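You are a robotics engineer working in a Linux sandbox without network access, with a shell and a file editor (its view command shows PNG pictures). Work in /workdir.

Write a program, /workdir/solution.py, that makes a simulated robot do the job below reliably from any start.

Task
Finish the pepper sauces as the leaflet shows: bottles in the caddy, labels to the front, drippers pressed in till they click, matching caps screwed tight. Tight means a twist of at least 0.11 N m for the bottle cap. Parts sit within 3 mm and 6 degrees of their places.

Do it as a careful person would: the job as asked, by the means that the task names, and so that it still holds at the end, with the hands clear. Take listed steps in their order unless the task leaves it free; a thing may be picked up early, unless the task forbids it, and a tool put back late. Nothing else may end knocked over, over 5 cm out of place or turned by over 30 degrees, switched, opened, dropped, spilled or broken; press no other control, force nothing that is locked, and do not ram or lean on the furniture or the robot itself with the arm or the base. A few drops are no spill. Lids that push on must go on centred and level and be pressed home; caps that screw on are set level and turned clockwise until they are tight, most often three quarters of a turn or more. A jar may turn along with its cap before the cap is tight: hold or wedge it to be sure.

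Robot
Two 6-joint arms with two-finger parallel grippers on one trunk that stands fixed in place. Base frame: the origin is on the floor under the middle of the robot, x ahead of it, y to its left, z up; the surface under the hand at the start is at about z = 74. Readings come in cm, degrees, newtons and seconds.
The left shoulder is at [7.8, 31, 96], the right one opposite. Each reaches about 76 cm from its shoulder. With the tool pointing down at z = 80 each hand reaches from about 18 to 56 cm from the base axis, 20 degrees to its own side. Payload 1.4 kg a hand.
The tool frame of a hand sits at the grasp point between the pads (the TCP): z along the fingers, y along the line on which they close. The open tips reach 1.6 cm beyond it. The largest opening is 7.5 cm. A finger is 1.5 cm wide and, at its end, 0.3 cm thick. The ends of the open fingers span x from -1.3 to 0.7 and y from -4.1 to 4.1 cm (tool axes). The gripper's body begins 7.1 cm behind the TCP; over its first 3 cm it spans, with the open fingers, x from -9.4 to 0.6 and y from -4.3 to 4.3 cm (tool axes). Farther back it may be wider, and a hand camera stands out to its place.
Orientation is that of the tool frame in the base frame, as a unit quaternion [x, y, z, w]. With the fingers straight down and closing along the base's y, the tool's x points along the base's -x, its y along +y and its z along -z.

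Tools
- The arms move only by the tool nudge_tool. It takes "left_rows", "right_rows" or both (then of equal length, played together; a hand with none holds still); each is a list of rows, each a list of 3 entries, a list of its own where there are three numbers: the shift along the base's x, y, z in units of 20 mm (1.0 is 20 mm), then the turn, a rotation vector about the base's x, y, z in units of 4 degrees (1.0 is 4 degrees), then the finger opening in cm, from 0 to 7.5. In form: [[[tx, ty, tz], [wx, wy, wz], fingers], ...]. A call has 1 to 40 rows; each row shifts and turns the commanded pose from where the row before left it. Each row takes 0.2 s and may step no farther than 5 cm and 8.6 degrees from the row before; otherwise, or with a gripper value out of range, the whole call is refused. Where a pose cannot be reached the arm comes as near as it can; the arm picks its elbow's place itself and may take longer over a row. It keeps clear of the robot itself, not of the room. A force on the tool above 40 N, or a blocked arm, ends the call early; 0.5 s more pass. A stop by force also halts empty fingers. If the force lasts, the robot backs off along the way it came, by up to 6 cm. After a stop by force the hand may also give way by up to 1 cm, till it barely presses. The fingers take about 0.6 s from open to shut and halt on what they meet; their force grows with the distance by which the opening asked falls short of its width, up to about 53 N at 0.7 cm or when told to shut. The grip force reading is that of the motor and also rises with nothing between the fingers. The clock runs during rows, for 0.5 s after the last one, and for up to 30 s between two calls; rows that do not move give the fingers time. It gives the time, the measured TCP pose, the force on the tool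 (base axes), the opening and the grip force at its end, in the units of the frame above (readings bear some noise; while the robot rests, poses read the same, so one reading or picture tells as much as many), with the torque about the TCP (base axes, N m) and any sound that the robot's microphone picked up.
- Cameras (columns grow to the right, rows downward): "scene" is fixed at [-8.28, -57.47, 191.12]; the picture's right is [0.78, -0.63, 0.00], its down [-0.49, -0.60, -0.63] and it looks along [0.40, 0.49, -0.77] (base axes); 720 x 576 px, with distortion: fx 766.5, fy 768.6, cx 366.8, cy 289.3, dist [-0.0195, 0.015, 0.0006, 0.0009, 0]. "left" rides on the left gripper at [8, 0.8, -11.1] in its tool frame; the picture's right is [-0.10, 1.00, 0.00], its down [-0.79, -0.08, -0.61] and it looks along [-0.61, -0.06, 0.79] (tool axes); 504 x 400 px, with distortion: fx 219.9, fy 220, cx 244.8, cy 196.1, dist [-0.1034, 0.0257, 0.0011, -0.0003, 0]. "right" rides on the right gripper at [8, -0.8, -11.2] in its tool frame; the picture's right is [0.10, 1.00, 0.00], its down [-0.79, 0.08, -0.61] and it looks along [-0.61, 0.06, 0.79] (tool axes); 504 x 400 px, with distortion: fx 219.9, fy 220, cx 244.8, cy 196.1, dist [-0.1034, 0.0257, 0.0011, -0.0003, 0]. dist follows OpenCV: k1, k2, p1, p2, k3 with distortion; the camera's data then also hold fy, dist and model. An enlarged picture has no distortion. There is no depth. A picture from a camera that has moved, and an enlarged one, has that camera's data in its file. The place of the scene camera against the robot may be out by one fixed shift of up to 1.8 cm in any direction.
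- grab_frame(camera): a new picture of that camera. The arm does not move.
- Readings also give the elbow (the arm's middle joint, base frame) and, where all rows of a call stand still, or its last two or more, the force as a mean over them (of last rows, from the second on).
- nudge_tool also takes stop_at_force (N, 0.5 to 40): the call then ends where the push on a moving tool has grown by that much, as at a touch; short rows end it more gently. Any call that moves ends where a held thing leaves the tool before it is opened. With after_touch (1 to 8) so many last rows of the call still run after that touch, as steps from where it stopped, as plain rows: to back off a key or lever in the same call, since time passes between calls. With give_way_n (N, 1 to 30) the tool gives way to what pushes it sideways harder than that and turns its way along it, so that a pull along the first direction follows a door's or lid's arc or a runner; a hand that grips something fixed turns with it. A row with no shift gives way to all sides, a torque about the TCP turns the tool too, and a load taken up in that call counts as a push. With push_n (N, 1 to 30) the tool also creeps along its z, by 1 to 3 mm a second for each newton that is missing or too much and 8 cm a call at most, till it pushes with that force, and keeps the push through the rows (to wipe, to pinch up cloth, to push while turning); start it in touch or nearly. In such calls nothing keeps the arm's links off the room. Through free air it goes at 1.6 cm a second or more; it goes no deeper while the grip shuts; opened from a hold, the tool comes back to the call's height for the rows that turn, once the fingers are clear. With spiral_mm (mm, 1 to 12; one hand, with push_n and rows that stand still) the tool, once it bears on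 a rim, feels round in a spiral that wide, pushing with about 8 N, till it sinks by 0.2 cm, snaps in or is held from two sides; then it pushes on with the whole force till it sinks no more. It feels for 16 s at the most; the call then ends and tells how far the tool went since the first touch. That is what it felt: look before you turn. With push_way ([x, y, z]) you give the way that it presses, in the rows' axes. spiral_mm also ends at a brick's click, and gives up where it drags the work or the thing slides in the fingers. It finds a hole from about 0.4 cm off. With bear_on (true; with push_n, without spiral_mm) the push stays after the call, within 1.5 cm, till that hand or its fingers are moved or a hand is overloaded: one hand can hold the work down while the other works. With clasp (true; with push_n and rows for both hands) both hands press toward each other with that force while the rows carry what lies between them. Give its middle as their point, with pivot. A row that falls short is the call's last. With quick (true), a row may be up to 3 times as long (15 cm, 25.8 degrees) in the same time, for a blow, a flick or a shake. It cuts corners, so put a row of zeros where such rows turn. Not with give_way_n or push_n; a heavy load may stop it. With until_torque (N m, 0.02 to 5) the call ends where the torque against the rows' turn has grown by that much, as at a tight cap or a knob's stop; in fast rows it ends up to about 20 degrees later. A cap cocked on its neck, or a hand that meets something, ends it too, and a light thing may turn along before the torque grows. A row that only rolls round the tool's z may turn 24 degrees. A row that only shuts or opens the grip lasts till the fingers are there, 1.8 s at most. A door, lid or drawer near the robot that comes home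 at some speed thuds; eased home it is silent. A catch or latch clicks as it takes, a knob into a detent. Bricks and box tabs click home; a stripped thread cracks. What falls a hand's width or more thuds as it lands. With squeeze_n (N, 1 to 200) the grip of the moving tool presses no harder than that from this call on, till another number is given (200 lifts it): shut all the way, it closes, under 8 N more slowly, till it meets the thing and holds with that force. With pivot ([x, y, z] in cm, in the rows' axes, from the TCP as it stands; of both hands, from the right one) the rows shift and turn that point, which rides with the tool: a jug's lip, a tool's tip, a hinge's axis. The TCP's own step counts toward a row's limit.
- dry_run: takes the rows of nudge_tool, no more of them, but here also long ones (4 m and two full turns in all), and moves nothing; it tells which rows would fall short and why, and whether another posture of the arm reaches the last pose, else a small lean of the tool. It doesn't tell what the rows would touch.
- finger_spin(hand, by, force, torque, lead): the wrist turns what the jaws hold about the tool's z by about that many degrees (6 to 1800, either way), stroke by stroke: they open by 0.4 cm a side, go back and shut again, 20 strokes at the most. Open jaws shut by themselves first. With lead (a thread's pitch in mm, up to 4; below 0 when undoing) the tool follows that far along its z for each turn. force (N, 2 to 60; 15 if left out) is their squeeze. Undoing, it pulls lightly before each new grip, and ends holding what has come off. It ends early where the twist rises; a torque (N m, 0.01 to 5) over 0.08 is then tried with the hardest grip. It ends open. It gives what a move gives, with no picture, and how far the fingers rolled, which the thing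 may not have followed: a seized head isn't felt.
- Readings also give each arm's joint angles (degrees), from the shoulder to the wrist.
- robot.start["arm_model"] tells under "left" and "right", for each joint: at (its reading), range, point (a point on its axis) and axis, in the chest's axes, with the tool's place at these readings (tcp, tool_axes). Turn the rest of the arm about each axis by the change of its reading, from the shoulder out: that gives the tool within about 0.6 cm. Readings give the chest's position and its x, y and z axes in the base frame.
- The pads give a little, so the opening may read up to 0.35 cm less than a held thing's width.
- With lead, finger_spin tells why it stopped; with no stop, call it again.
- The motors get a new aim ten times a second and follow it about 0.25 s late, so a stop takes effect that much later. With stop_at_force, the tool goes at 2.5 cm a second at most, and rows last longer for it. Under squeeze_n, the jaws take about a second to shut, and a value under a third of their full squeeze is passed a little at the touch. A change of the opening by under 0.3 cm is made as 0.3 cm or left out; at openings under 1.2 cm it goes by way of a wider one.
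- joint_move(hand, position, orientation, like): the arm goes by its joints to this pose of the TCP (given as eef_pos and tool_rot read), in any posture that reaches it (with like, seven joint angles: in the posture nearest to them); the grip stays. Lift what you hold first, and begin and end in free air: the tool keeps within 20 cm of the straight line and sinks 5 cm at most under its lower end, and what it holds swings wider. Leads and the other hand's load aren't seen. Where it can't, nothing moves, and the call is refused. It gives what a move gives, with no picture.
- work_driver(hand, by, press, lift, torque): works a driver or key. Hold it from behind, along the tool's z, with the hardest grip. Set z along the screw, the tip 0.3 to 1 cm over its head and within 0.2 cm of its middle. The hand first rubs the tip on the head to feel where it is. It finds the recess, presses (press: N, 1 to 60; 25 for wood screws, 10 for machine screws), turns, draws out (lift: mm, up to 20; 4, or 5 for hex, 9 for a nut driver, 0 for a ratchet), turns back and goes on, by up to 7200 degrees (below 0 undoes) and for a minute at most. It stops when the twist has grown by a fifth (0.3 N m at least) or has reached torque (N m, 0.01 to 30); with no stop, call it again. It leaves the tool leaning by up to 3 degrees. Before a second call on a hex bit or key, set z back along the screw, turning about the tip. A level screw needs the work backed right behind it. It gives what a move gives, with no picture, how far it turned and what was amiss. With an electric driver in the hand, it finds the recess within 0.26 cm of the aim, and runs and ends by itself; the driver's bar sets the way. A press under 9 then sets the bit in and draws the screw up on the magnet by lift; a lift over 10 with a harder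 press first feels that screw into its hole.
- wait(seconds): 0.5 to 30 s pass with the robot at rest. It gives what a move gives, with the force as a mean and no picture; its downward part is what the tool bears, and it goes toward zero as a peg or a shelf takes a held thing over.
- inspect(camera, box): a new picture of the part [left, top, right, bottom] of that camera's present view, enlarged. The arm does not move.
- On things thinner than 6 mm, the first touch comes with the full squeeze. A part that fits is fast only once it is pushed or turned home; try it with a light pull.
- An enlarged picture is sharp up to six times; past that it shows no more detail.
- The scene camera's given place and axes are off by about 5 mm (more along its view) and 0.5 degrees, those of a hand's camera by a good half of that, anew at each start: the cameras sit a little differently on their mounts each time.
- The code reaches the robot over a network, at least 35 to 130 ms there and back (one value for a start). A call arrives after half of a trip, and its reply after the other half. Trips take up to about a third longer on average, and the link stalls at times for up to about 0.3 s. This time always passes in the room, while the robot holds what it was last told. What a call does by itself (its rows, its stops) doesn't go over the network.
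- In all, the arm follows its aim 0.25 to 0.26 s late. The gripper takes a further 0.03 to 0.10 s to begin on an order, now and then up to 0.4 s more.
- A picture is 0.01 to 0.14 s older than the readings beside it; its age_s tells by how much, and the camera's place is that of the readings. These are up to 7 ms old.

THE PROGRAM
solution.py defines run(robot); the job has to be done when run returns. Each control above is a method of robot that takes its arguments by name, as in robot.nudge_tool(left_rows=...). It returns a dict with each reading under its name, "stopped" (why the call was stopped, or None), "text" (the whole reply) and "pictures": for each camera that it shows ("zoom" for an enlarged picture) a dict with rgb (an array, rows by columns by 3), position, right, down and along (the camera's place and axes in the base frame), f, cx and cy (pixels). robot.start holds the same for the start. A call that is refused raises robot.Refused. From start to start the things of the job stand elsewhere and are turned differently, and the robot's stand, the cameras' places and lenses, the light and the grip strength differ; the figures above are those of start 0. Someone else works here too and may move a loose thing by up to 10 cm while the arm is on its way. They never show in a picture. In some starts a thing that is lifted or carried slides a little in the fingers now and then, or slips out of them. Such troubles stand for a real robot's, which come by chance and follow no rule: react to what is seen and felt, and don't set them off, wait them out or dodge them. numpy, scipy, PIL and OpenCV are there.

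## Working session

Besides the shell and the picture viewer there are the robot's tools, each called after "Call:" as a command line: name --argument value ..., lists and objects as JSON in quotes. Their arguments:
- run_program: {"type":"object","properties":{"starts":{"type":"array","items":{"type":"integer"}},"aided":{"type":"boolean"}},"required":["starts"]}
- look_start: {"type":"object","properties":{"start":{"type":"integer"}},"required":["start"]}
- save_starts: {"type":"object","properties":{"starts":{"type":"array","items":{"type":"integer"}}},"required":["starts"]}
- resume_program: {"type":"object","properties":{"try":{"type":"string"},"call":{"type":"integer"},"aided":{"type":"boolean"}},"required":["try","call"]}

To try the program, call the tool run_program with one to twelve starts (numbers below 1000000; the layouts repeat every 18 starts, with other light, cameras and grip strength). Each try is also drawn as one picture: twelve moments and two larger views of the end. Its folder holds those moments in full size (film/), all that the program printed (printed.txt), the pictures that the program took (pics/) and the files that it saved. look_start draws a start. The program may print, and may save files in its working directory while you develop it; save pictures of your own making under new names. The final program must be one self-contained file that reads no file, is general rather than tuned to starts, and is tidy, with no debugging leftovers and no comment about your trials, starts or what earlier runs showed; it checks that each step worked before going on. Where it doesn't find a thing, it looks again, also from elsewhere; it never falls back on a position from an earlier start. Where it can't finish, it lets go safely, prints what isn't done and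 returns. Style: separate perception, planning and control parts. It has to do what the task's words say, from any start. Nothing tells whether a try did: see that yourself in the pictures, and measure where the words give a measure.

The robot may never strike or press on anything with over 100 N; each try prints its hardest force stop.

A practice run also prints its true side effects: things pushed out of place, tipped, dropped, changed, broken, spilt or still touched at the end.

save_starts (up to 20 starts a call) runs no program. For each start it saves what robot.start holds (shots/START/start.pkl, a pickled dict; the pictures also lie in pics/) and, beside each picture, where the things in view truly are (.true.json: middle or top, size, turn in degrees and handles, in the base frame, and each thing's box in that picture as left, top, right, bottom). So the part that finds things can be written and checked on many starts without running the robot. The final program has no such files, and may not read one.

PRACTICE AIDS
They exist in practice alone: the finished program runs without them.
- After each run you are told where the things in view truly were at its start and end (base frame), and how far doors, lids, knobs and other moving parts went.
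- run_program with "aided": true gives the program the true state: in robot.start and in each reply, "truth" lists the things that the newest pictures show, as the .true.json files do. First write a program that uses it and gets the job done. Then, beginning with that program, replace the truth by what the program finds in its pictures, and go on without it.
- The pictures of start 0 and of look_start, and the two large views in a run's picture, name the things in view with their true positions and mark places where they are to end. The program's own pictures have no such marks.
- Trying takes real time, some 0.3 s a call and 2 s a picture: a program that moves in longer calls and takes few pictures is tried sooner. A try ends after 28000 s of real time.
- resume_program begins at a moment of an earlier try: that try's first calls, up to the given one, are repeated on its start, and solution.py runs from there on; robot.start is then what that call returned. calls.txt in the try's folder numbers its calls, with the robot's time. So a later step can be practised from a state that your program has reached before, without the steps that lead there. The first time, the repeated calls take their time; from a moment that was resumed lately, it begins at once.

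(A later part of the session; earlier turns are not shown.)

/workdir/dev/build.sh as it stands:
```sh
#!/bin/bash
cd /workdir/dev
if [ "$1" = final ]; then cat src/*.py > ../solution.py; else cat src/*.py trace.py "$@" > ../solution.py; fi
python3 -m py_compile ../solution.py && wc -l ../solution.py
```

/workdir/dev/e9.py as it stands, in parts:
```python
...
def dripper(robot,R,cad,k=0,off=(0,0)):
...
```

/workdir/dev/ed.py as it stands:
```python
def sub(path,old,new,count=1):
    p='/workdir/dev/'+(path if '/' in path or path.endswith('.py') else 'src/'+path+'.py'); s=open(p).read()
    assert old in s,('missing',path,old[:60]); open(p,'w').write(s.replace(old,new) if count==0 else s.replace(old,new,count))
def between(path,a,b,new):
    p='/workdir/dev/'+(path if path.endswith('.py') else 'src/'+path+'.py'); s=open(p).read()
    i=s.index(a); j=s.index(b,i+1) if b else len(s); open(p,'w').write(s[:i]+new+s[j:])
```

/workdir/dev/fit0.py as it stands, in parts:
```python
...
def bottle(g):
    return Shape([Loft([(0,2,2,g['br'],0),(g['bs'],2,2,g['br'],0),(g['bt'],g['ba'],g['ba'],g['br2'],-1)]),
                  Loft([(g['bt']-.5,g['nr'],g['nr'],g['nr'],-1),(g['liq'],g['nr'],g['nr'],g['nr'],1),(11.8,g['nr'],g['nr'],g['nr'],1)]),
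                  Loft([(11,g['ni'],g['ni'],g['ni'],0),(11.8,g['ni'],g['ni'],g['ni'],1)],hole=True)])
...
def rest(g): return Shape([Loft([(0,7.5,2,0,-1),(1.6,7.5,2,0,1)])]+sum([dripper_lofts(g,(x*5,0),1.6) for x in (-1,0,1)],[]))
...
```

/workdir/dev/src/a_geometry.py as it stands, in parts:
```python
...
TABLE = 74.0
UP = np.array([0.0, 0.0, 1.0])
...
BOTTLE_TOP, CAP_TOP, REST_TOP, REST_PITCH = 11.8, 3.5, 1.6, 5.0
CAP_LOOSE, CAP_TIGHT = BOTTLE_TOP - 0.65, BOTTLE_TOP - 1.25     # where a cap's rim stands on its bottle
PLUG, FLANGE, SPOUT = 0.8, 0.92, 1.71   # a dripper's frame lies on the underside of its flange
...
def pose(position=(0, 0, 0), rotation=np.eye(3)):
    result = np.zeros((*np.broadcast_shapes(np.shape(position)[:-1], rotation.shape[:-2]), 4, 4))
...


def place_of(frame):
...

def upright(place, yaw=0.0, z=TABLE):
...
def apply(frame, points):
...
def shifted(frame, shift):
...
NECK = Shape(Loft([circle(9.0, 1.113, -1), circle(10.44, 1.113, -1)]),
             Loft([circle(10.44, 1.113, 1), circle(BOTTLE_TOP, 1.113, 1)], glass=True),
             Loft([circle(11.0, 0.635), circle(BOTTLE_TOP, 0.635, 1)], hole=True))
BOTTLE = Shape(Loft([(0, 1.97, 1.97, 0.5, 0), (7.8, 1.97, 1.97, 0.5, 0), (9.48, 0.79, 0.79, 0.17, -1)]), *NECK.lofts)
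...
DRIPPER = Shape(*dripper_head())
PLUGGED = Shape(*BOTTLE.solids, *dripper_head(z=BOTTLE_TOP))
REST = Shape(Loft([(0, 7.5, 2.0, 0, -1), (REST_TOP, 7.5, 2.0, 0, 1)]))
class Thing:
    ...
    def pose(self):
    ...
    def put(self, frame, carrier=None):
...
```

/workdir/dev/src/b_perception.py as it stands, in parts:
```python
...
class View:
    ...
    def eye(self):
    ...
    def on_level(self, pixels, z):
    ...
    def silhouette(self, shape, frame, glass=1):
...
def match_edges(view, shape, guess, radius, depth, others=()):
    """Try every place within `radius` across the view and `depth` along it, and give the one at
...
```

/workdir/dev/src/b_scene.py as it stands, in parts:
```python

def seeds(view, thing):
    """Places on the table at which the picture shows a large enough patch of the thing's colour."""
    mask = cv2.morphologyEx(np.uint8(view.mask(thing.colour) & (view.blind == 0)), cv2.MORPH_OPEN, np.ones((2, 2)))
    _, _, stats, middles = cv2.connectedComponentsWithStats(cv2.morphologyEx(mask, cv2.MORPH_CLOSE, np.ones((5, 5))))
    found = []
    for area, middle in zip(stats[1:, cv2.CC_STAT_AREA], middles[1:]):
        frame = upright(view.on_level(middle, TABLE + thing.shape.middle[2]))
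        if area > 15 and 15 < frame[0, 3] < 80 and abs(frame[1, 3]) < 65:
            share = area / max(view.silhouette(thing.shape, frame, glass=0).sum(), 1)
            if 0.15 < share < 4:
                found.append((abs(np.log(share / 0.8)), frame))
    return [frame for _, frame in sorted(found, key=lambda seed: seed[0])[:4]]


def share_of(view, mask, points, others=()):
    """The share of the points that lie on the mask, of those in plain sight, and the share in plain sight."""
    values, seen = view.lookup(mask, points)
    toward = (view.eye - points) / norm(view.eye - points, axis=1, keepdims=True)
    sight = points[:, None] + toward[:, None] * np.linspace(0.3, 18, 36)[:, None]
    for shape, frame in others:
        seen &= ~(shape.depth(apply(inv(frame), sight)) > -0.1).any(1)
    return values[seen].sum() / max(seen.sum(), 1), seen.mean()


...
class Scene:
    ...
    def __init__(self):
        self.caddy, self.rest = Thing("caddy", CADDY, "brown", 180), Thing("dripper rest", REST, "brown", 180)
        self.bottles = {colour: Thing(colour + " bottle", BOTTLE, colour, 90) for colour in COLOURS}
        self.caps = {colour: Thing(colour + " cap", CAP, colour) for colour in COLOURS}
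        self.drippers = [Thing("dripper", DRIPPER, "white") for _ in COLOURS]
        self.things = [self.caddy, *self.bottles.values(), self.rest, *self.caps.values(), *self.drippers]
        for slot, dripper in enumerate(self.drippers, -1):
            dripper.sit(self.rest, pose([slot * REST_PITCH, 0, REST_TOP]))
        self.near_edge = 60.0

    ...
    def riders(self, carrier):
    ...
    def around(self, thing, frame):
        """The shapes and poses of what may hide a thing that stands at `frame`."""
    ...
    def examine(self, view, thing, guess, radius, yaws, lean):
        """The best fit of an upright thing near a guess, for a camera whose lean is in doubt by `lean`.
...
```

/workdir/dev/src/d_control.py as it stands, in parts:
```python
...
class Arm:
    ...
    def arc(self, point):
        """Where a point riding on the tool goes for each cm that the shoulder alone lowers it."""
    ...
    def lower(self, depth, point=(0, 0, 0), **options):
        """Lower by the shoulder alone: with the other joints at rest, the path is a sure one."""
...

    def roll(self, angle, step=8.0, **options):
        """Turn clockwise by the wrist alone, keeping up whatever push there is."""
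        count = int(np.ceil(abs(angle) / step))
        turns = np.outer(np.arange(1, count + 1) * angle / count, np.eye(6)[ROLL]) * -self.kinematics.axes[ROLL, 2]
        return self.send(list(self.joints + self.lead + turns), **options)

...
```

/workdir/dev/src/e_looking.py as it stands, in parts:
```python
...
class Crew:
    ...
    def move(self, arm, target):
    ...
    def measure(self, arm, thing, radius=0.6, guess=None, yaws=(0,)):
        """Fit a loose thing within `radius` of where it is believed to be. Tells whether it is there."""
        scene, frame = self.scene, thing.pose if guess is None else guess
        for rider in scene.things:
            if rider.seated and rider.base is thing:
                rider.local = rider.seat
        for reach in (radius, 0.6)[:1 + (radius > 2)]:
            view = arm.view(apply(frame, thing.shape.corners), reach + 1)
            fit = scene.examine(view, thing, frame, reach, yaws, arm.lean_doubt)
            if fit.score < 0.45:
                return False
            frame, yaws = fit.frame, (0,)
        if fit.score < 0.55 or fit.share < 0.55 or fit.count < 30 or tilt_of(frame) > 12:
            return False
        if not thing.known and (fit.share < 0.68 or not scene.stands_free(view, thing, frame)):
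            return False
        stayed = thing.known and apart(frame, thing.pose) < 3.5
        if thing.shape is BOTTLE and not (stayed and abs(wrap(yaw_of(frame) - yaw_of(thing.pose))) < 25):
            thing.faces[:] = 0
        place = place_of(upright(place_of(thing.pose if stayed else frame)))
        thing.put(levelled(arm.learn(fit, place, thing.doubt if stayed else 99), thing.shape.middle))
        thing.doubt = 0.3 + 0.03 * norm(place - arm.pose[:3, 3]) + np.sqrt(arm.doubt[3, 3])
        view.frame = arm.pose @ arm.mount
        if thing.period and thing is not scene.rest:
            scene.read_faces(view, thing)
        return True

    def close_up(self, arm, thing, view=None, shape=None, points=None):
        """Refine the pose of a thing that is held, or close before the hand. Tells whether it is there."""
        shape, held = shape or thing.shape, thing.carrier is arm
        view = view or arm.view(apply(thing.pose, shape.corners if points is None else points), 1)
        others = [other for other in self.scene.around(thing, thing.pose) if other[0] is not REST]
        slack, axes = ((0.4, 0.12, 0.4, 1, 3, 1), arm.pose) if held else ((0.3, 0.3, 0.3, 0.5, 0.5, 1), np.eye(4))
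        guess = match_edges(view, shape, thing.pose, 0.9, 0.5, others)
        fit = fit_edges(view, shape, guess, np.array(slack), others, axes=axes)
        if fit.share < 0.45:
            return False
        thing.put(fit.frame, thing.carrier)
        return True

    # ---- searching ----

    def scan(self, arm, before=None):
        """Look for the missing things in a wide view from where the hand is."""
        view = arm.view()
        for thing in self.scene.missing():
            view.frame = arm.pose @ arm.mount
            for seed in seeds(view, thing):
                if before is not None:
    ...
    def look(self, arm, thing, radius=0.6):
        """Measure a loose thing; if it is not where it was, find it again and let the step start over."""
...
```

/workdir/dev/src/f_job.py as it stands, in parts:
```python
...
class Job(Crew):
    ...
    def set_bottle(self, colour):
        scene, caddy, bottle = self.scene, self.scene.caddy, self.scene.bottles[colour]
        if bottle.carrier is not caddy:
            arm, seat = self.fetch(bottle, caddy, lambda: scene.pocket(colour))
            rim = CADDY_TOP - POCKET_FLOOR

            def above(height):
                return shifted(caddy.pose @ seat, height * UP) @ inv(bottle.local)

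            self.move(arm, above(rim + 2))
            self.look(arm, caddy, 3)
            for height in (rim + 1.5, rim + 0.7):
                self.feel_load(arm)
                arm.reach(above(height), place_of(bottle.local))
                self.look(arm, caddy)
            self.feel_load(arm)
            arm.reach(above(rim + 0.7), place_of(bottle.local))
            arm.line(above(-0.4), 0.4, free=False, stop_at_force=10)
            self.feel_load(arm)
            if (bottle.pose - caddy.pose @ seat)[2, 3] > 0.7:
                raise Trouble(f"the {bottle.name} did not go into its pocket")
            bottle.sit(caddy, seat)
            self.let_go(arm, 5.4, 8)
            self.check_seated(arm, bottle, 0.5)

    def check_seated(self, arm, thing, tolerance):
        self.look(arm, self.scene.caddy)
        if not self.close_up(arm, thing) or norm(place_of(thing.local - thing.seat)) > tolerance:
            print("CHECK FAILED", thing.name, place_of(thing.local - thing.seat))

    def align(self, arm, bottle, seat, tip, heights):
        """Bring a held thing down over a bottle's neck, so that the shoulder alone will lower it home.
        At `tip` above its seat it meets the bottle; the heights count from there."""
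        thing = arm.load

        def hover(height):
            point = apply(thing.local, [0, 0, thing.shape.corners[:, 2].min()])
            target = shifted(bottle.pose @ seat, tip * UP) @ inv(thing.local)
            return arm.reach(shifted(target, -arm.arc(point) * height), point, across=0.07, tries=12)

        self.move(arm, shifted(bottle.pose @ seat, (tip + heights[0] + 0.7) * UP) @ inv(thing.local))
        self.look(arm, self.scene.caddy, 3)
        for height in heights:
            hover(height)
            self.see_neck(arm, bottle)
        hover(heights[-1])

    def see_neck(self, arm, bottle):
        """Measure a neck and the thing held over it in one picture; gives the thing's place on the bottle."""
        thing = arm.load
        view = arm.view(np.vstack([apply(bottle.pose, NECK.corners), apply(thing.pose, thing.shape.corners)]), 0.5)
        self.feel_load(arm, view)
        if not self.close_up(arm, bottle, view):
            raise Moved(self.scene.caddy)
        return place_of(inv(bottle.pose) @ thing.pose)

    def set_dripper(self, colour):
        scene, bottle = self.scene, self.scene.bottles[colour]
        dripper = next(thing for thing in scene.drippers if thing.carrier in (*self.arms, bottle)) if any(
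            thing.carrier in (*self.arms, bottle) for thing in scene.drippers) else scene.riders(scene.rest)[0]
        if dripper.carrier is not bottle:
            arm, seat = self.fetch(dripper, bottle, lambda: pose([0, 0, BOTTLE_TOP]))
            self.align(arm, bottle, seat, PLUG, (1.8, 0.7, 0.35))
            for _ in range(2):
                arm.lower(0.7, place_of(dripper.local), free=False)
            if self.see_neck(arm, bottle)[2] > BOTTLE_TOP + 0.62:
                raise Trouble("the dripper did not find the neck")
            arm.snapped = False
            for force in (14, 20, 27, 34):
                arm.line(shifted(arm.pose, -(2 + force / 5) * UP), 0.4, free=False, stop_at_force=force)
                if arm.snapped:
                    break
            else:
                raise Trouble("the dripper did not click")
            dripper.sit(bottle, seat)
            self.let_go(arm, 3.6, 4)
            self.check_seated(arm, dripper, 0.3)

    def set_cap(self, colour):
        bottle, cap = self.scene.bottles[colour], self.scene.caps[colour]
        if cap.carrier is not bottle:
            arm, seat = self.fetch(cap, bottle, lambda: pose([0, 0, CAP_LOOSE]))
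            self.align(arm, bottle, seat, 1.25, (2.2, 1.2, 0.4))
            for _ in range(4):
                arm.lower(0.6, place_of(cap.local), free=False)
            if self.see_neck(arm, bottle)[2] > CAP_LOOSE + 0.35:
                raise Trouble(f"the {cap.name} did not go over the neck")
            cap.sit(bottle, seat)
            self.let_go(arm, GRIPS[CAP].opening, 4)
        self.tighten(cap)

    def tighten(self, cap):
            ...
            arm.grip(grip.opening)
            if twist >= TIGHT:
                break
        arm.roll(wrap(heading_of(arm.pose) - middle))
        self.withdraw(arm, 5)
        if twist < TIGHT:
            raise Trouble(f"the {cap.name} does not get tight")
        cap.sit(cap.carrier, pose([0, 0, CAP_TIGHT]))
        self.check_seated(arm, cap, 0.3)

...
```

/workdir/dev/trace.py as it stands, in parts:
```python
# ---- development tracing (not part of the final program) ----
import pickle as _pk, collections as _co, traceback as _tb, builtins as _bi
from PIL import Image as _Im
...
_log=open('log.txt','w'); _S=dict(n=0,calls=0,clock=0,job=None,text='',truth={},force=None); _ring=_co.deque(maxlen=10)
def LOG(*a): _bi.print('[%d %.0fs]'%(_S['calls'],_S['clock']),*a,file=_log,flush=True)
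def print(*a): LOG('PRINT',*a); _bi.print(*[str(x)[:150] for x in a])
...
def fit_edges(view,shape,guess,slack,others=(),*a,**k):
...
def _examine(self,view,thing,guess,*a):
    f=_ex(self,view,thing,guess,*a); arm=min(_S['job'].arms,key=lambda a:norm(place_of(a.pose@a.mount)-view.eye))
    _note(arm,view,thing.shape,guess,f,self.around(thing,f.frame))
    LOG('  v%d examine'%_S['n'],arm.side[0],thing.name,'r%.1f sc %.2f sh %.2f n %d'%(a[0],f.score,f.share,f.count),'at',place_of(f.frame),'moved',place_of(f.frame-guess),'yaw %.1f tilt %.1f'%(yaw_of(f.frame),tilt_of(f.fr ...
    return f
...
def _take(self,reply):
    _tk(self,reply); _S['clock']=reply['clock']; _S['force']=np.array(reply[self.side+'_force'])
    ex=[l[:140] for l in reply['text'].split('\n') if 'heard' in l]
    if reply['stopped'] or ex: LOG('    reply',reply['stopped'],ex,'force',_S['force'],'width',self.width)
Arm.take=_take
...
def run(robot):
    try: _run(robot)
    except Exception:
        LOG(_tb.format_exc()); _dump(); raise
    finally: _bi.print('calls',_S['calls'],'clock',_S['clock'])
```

```bash
cd /workdir/dev; python3 - <<'EOF'
exec(open('/workdir/dev/ed.py').read())
between('b_scene','def seeds(','def share_of','''def seeds(view, thing, known):
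    """Places at which the picture shows a large enough patch of the thing's colour with table round it,
    and none of the known things."""
    mask, wood = np.uint8(view.mask(thing.colour) & (view.blind == 0)), view.mask("wood")
    for other in known:
        if other.colour == thing.colour:
            mask[cv2.dilate(view.silhouette(other.shape, other.pose), np.ones((5, 5))) > 0] = 0
    mask = cv2.morphologyEx(cv2.morphologyEx(mask, cv2.MORPH_OPEN, np.ones((2, 2))), cv2.MORPH_CLOSE, np.ones((5, 5)))
    count, labels, stats, middles = cv2.connectedComponentsWithStats(mask)
    found = []
    for label in range(1, count):
        frame, area = upright(view.on_level(middles[label], TABLE + thing.shape.middle[2])), stats[label, cv2.CC_STAT_AREA]
        if area > 15 and 15 < frame[0, 3] < 80 and abs(frame[1, 3]) < 65:
            share = area / max(view.silhouette(thing.shape, frame, glass=0).sum(), 1)
            near, far = (cv2.dilate(np.uint8(labels == label), np.ones((size, size))) for size in (5, 13))
            if 0.2 < share < 3 and wood[far > near].mean() > 0.25:
                found.append((abs(np.log(share / 0.8)), frame))
    return [frame for _, frame in sorted(found, key=lambda seed: seed[0])[:3]]


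''')
sub('e_looking','seeds(view, thing)','seeds(view, thing, [other for other in self.scene.things if other.known])')
sub('e_looking','''            if fit.score < 0.45:
                return False
''','''            if fit.score < 0.45:
                return False
            if thing.known and fit.share > 0.8:
                reach = 0
''')
between('e_looking','        for reach in (radius, 0.6)','        if fit.score < 0.55','''        for reach in (radius, 0.6):
            view = arm.view(apply(frame, thing.shape.corners), reach + 1)
            fit = scene.examine(view, thing, frame, reach, yaws, arm.lean_doubt)
            frame, yaws = fit.frame, (0,)
            if reach < 2 or fit.score < 0.45 or thing.known and fit.share > 0.8:
                break
''')
between('e_looking','    def close_up(','    # ---- searching','''    def close_up(self, arm, thing, view=None):
        """Refine the pose of a thing that is held, or close before the hand. Tells whether it is there."""
        others = [other for other in self.scene.around(thing, thing.pose) if other[0] is not REST]
        shape = thing.shape
        if others and others[0][0] is DRIPPER and shape is BOTTLE and self.scene.riders(thing):
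            shape, others = PLUGGED, others[1:]
        view = view or arm.view(apply(thing.pose, shape.corners), 1)
        slack, axes = ((0.4, 0.12, 0.4, 1, 3, 1), arm.pose) if thing.carrier is arm else ((0.3, 0.3, 0.3, 0.5, 0.5, 1), np.eye(4))
        guess = match_edges(view, shape, thing.pose, 0.9, 0.5, others)
        fit = fit_edges(view, shape, guess, np.array(slack), others, axes=axes)
        if fit.share < 0.45:
            return False
        thing.put(fit.frame, thing.carrier)
        return True

''')
sub('a_geometry','''self.bottles''','''self.bottles''') if False else None
sub('b_scene','''*self.caps.values(), *self.drippers]''','''*self.drippers, *self.caps.values()]''')
sub('b_scene','self.things = [self.caddy, *self.bottles.values(), self.rest, *self.drippers, *self.caps.values()]','self.things = [self.caddy, *self.bottles.values(), self.rest, *self.drippers, *self.caps.values()]')
sub('d_control','''    def roll(self''','''    def sink(self, depth, point):
        """Lower gently, till that depth is made good or something holds the tool up."""
        goal, stalls = self.pose[2, 3] - depth, 0
        while self.pose[2, 3] > goal + 0.1 and stalls < 2:
            before = self.pose[2, 3]
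            self.lower(min(0.7, before - goal + 0.2), point, free=False)
            stalls += before - self.pose[2, 3] < 0.15

    def roll(self''')
between('f_job','    def check_seated','    def see_neck','''    def align(self, arm, bottle, seat, tip, heights):
        """Bring a held thing down over a bottle's neck, so that the shoulder alone will lower it home, and do that.
        At `tip` above its seat it enters the bottle; the heights count from there. Gives how high it comes to rest."""
        thing = arm.load

        def hover(height, across):
            point = apply(thing.local, [0, 0, thing.shape.corners[:, 2].min()])
            target = shifted(bottle.pose @ seat, tip * UP) @ inv(thing.local)
            arm.reach(shifted(target, -arm.arc(point) * height), point, across=across, height=0.3, tries=10)

        self.move(arm, shifted(bottle.pose @ seat, (tip + heights[0] + 0.7) * UP) @ inv(thing.local))
        self.look(arm, self.scene.caddy, 3)
        for height, across in zip(heights, (0.25, 0.12, 0.07)):
            hover(height, across)
            self.see_neck(arm, bottle)
        hover(heights[-1], 0.07)
        arm.sink((thing.pose - bottle.pose @ seat)[2, 3], place_of(thing.local))
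        return self.see_neck(arm, bottle)[2] - seat[2, 3]

''')
sub('f_job','''            self.check_seated(arm, bottle, 0.5)
''','''            self.look(arm, caddy)
            if not self.close_up(arm, bottle) or norm(place_of(bottle.local - seat)) > 0.9:
                print("CHECK FAILED", bottle.name, place_of(bottle.local - seat))
''')
sub('f_job','''            self.align(arm, bottle, seat, PLUG, (1.8, 0.7, 0.35))
            for _ in range(2):
                arm.lower(0.7, place_of(dripper.local), free=False)
            if self.see_neck(arm, bottle)[2] > BOTTLE_TOP + 0.62:
''','''            if self.align(arm, bottle, seat, PLUG, (1.8, 0.9, 0.45)) > 0.6:
''')
sub('f_job','''            self.check_seated(arm, dripper, 0.3)
''','''            self.check_seated(arm, dripper)

    def check_seated(self, arm, thing):
        view = arm.view(np.vstack([apply(thing.carrier.pose, NECK.corners), apply(thing.pose, thing.shape.corners)]), 1.5)
        if not (self.close_up(arm, thing.carrier, view) and self.close_up(arm, thing, view)) or (thing.local - thing.seat)[2, 3] > 0.35:
            print("CHECK FAILED", thing.name, place_of(thing.local - thing.seat))
''')
sub('f_job','''            self.align(arm, bottle, seat, 1.25, (2.2, 1.2, 0.4))
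            for _ in range(4):
                arm.lower(0.6, place_of(cap.local), free=False)
            if self.see_neck(arm, bottle)[2] > CAP_LOOSE + 0.35:
''','''            if self.align(arm, bottle, seat, 1.0, (2.4, 1.6, 1.0)) > 0.35:
''')
sub('f_job','self.check_seated(arm, cap, 0.3)','self.check_seated(arm, cap)')
sub('trace.py',"'[%d %.0fs]'%(_S['calls'],_S['clock'])","'[%d %.0f]'%(_S['calls'],_time.time()-_t0)")
sub('trace.py',"import pickle as _pk,","import time as _time; _t0=_time.time()\nimport pickle as _pk,")
sub('trace.py',"""_bi.print('calls',_S['calls'],'clock',_S['clock'])""","""_bi.print('wall %.0f cpu %.0f fits %d'%(_time.time()-_t0,_time.process_time(),_S['n']))""")
sub('trace.py',"""LOG('    reply',reply['stopped'],ex,""","""LOG('    reply',(reply['stopped'] or '')[:70],ex,""")
sub('trace.py',""",'err',arm.error)""",""",'err',arm.error.round(1))""")
EOF
./build.sh
```

```text
1867 ../solution.py
```

Call:
run_program --starts '[16,1]' --aided true

```text
start 16: the program ran to its end; ended at 714 s after 463 calls; force stops 0; side effects: none; picture: runs/025_start16/film.png
truly, at the start (base frame, cm): sauce caddy middle [32.9, -1.3, 76.0], turned -83.0 degrees; pepper sauce bottle middle [44.8, 16.2, 79.9], turned 134.0 degrees; pepper sauce bottle middle [43.4, 32.8, 79.9], turned -161.0 degrees; pepper sauce bottle middle [23.2, 14.4, 79.9], turned -98.0 degrees; dripper middle [26.9, -20.2, 76.0], turned -75.0 degrees; bottle cap middle [50.7, -29.3, 75.7], turned -90.0 degrees; dripper middle [28.2, -25.0, 76.0], turned -75.0 degrees; bottle cap middle [50.1, -16.6, 75.7], turned -84.0 degrees; dripper middle [29.5, -29.8, 76.0], turned -75.0 degrees; bottle cap middle [38.0, -32.9, 75.7], turned -113.0 degrees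; dripper rest middle [28.2, -25.0, 74.8], turned -75.0 degrees; measuring cup middle [25.0, -61.0, 93.6], turned -90.0 degrees; leaflet middle [66.6, -22.0, 87.3], turned 90.0 degrees; rice jar middle [36.5, -63.0, 99.2], turned -80.0 degrees
truly, at the end (base frame, cm): sauce caddy middle [32.9, -1.3, 76.0], turned -83.0 degrees; pepper sauce bottle middle [31.9, 6.2, 80.9], turned -83.0 degrees; pepper sauce bottle middle [32.9, -1.3, 80.9], turned -84.0 degrees; pepper sauce bottle middle [33.8, -8.7, 80.9], turned -83.0 degrees; dripper middle [33.8, -8.7, 87.3], turned -156.0 degrees; bottle cap middle [35.3, 21.3, 75.7], turned 15.0 degrees; dripper middle [32.9, -1.3, 87.3], turned -126.0 degrees; bottle cap middle [50.1, -16.6, 75.7], turned -84.0 degrees; dripper middle [31.9, 6.2, 87.3], turned 142.0 degrees; bottle cap middle [38.0, -32.9, 75.7], turned -113.0 degrees; dripper rest middle [28.6, -24.9, 74.8], turned -75.0 degrees; measuring cup middle [25.0, -61.0, 93.6], turned -90.0 degrees; rice jar middle [36.5, -63.0, 99.2], turned -80.0 degrees; leaflet middle [65.6, 26.9, 87.3], turned -90.0 degrees
Starting over: the green cap did not go over the neck
Starting over: the green cap did not go over the neck
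Starting over: the green cap did not go over the neck
Starting over: the green cap did not go over the neck
Starting over: the green cap did not go over the neck
Starting over: the green cap did not go over the neck
Not done: screw the green cap tight; screw the yellow cap tight; screw the red cap tight
wall 859 cpu 57 fits 190

start 1: the program ran to its end; ended at 147 s after 88 calls; force stops 0; side effects: none; picture: runs/025_start1/film.png
truly, at the start (base frame, cm): sauce caddy middle [54.8, -4.7, 76.0], turned -77.0 degrees; pepper sauce bottle middle [58.6, 14.8, 79.9], turned -61.0 degrees; pepper sauce bottle middle [48.7, 25.9, 79.9], turned 36.0 degrees; pepper sauce bottle middle [50.2, 11.6, 79.9], turned 0.0 degrees; dripper middle [36.8, -25.4, 76.0], turned -98.0 degrees; bottle cap middle [63.5, -27.9, 75.7], turned -71.0 degrees; dripper middle [36.1, -30.4, 76.0], turned -98.0 degrees; bottle cap middle [67.4, -19.6, 75.7], turned -108.0 degrees; dripper middle [35.4, -35.3, 76.0], turned -98.0 degrees; bottle cap middle [55.0, -30.6, 75.7], turned 28.0 degrees; dripper rest middle [36.1, -30.4, 74.8], turned -98.0 degrees; rice jar middle [51.5, -68.0, 99.2], turned -80.0 degrees; lid middle [51.5, -68.0, 107.7], turned -80.0 degrees
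truly, at the end (base frame, cm): sauce caddy middle [54.6, -4.6, 76.0], turned -77.0 degrees; pepper sauce bottle middle [58.6, 14.8, 79.9], turned -61.0 degrees; pepper sauce bottle middle [48.7, 25.9, 79.9], turned 36.0 degrees; pepper sauce bottle middle [50.2, 11.6, 79.9], turned 0.0 degrees; dripper middle [36.8, -25.4, 76.0], turned -98.0 degrees; bottle cap middle [63.5, -27.9, 75.7], turned -71.0 degrees; dripper middle [36.1, -30.4, 76.0], turned -98.0 degrees; bottle cap middle [67.4, -19.6, 75.7], turned -108.0 degrees; dripper middle [35.4, -35.3, 76.0], turned -98.0 degrees; bottle cap middle [55.0, -30.6, 75.7], turned 28.0 degrees; dripper rest middle [36.1, -30.4, 74.8], turned -98.0 degrees; measuring cup middle [40.0, -66.0, 93.6], turned -90.0 degrees
Starting over: the green bottle cannot be grasped
Starting over: the green bottle cannot be grasped
Starting over: the green bottle cannot be grasped
Starting over: the green bottle cannot be grasped
Starting over: the green bottle cannot be grasped
Starting over: the green bottle cannot be grasped
Not done: set the green bottle in the caddy; set the yellow bottle in the caddy; set the red bottle in the caddy; press a dripper into the green bottl
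wall 143 cpu 16 fits 32
```

```bash
cd /workdir/dev; wc -l src/*.py trace.py; cat build.sh; cat lg.sh; ls ../runs | tail -5
```

```text
  267 src/a_geometry.py
  284 src/b_perception.py
  140 src/b_scene.py
  155 src/c_planning.py
  167 src/c_tasks.py
  264 src/d_control.py
  172 src/e_looking.py
  327 src/f_job.py
   91 trace.py
 1867 total
#!/bin/bash
cd /workdir/dev
if [ "$1" = final ]; then cat src/*.py > ../solution.py; else cat src/*.py trace.py "$@" > ../solution.py; fi
python3 -m py_compile ../solution.py && wc -l ../solution.py
#!/bin/bash
# key lines of a run's log
grep -v " examine \| close \|read_faces\| travel \|^\[[0-9]* [0-9]*s\] visit\| roll \| lower \|calibrate.*False" $1/log.txt | cut -c1-${2:-170}
022_start33
023_start16
024_start16
025_start1
025_start16
```

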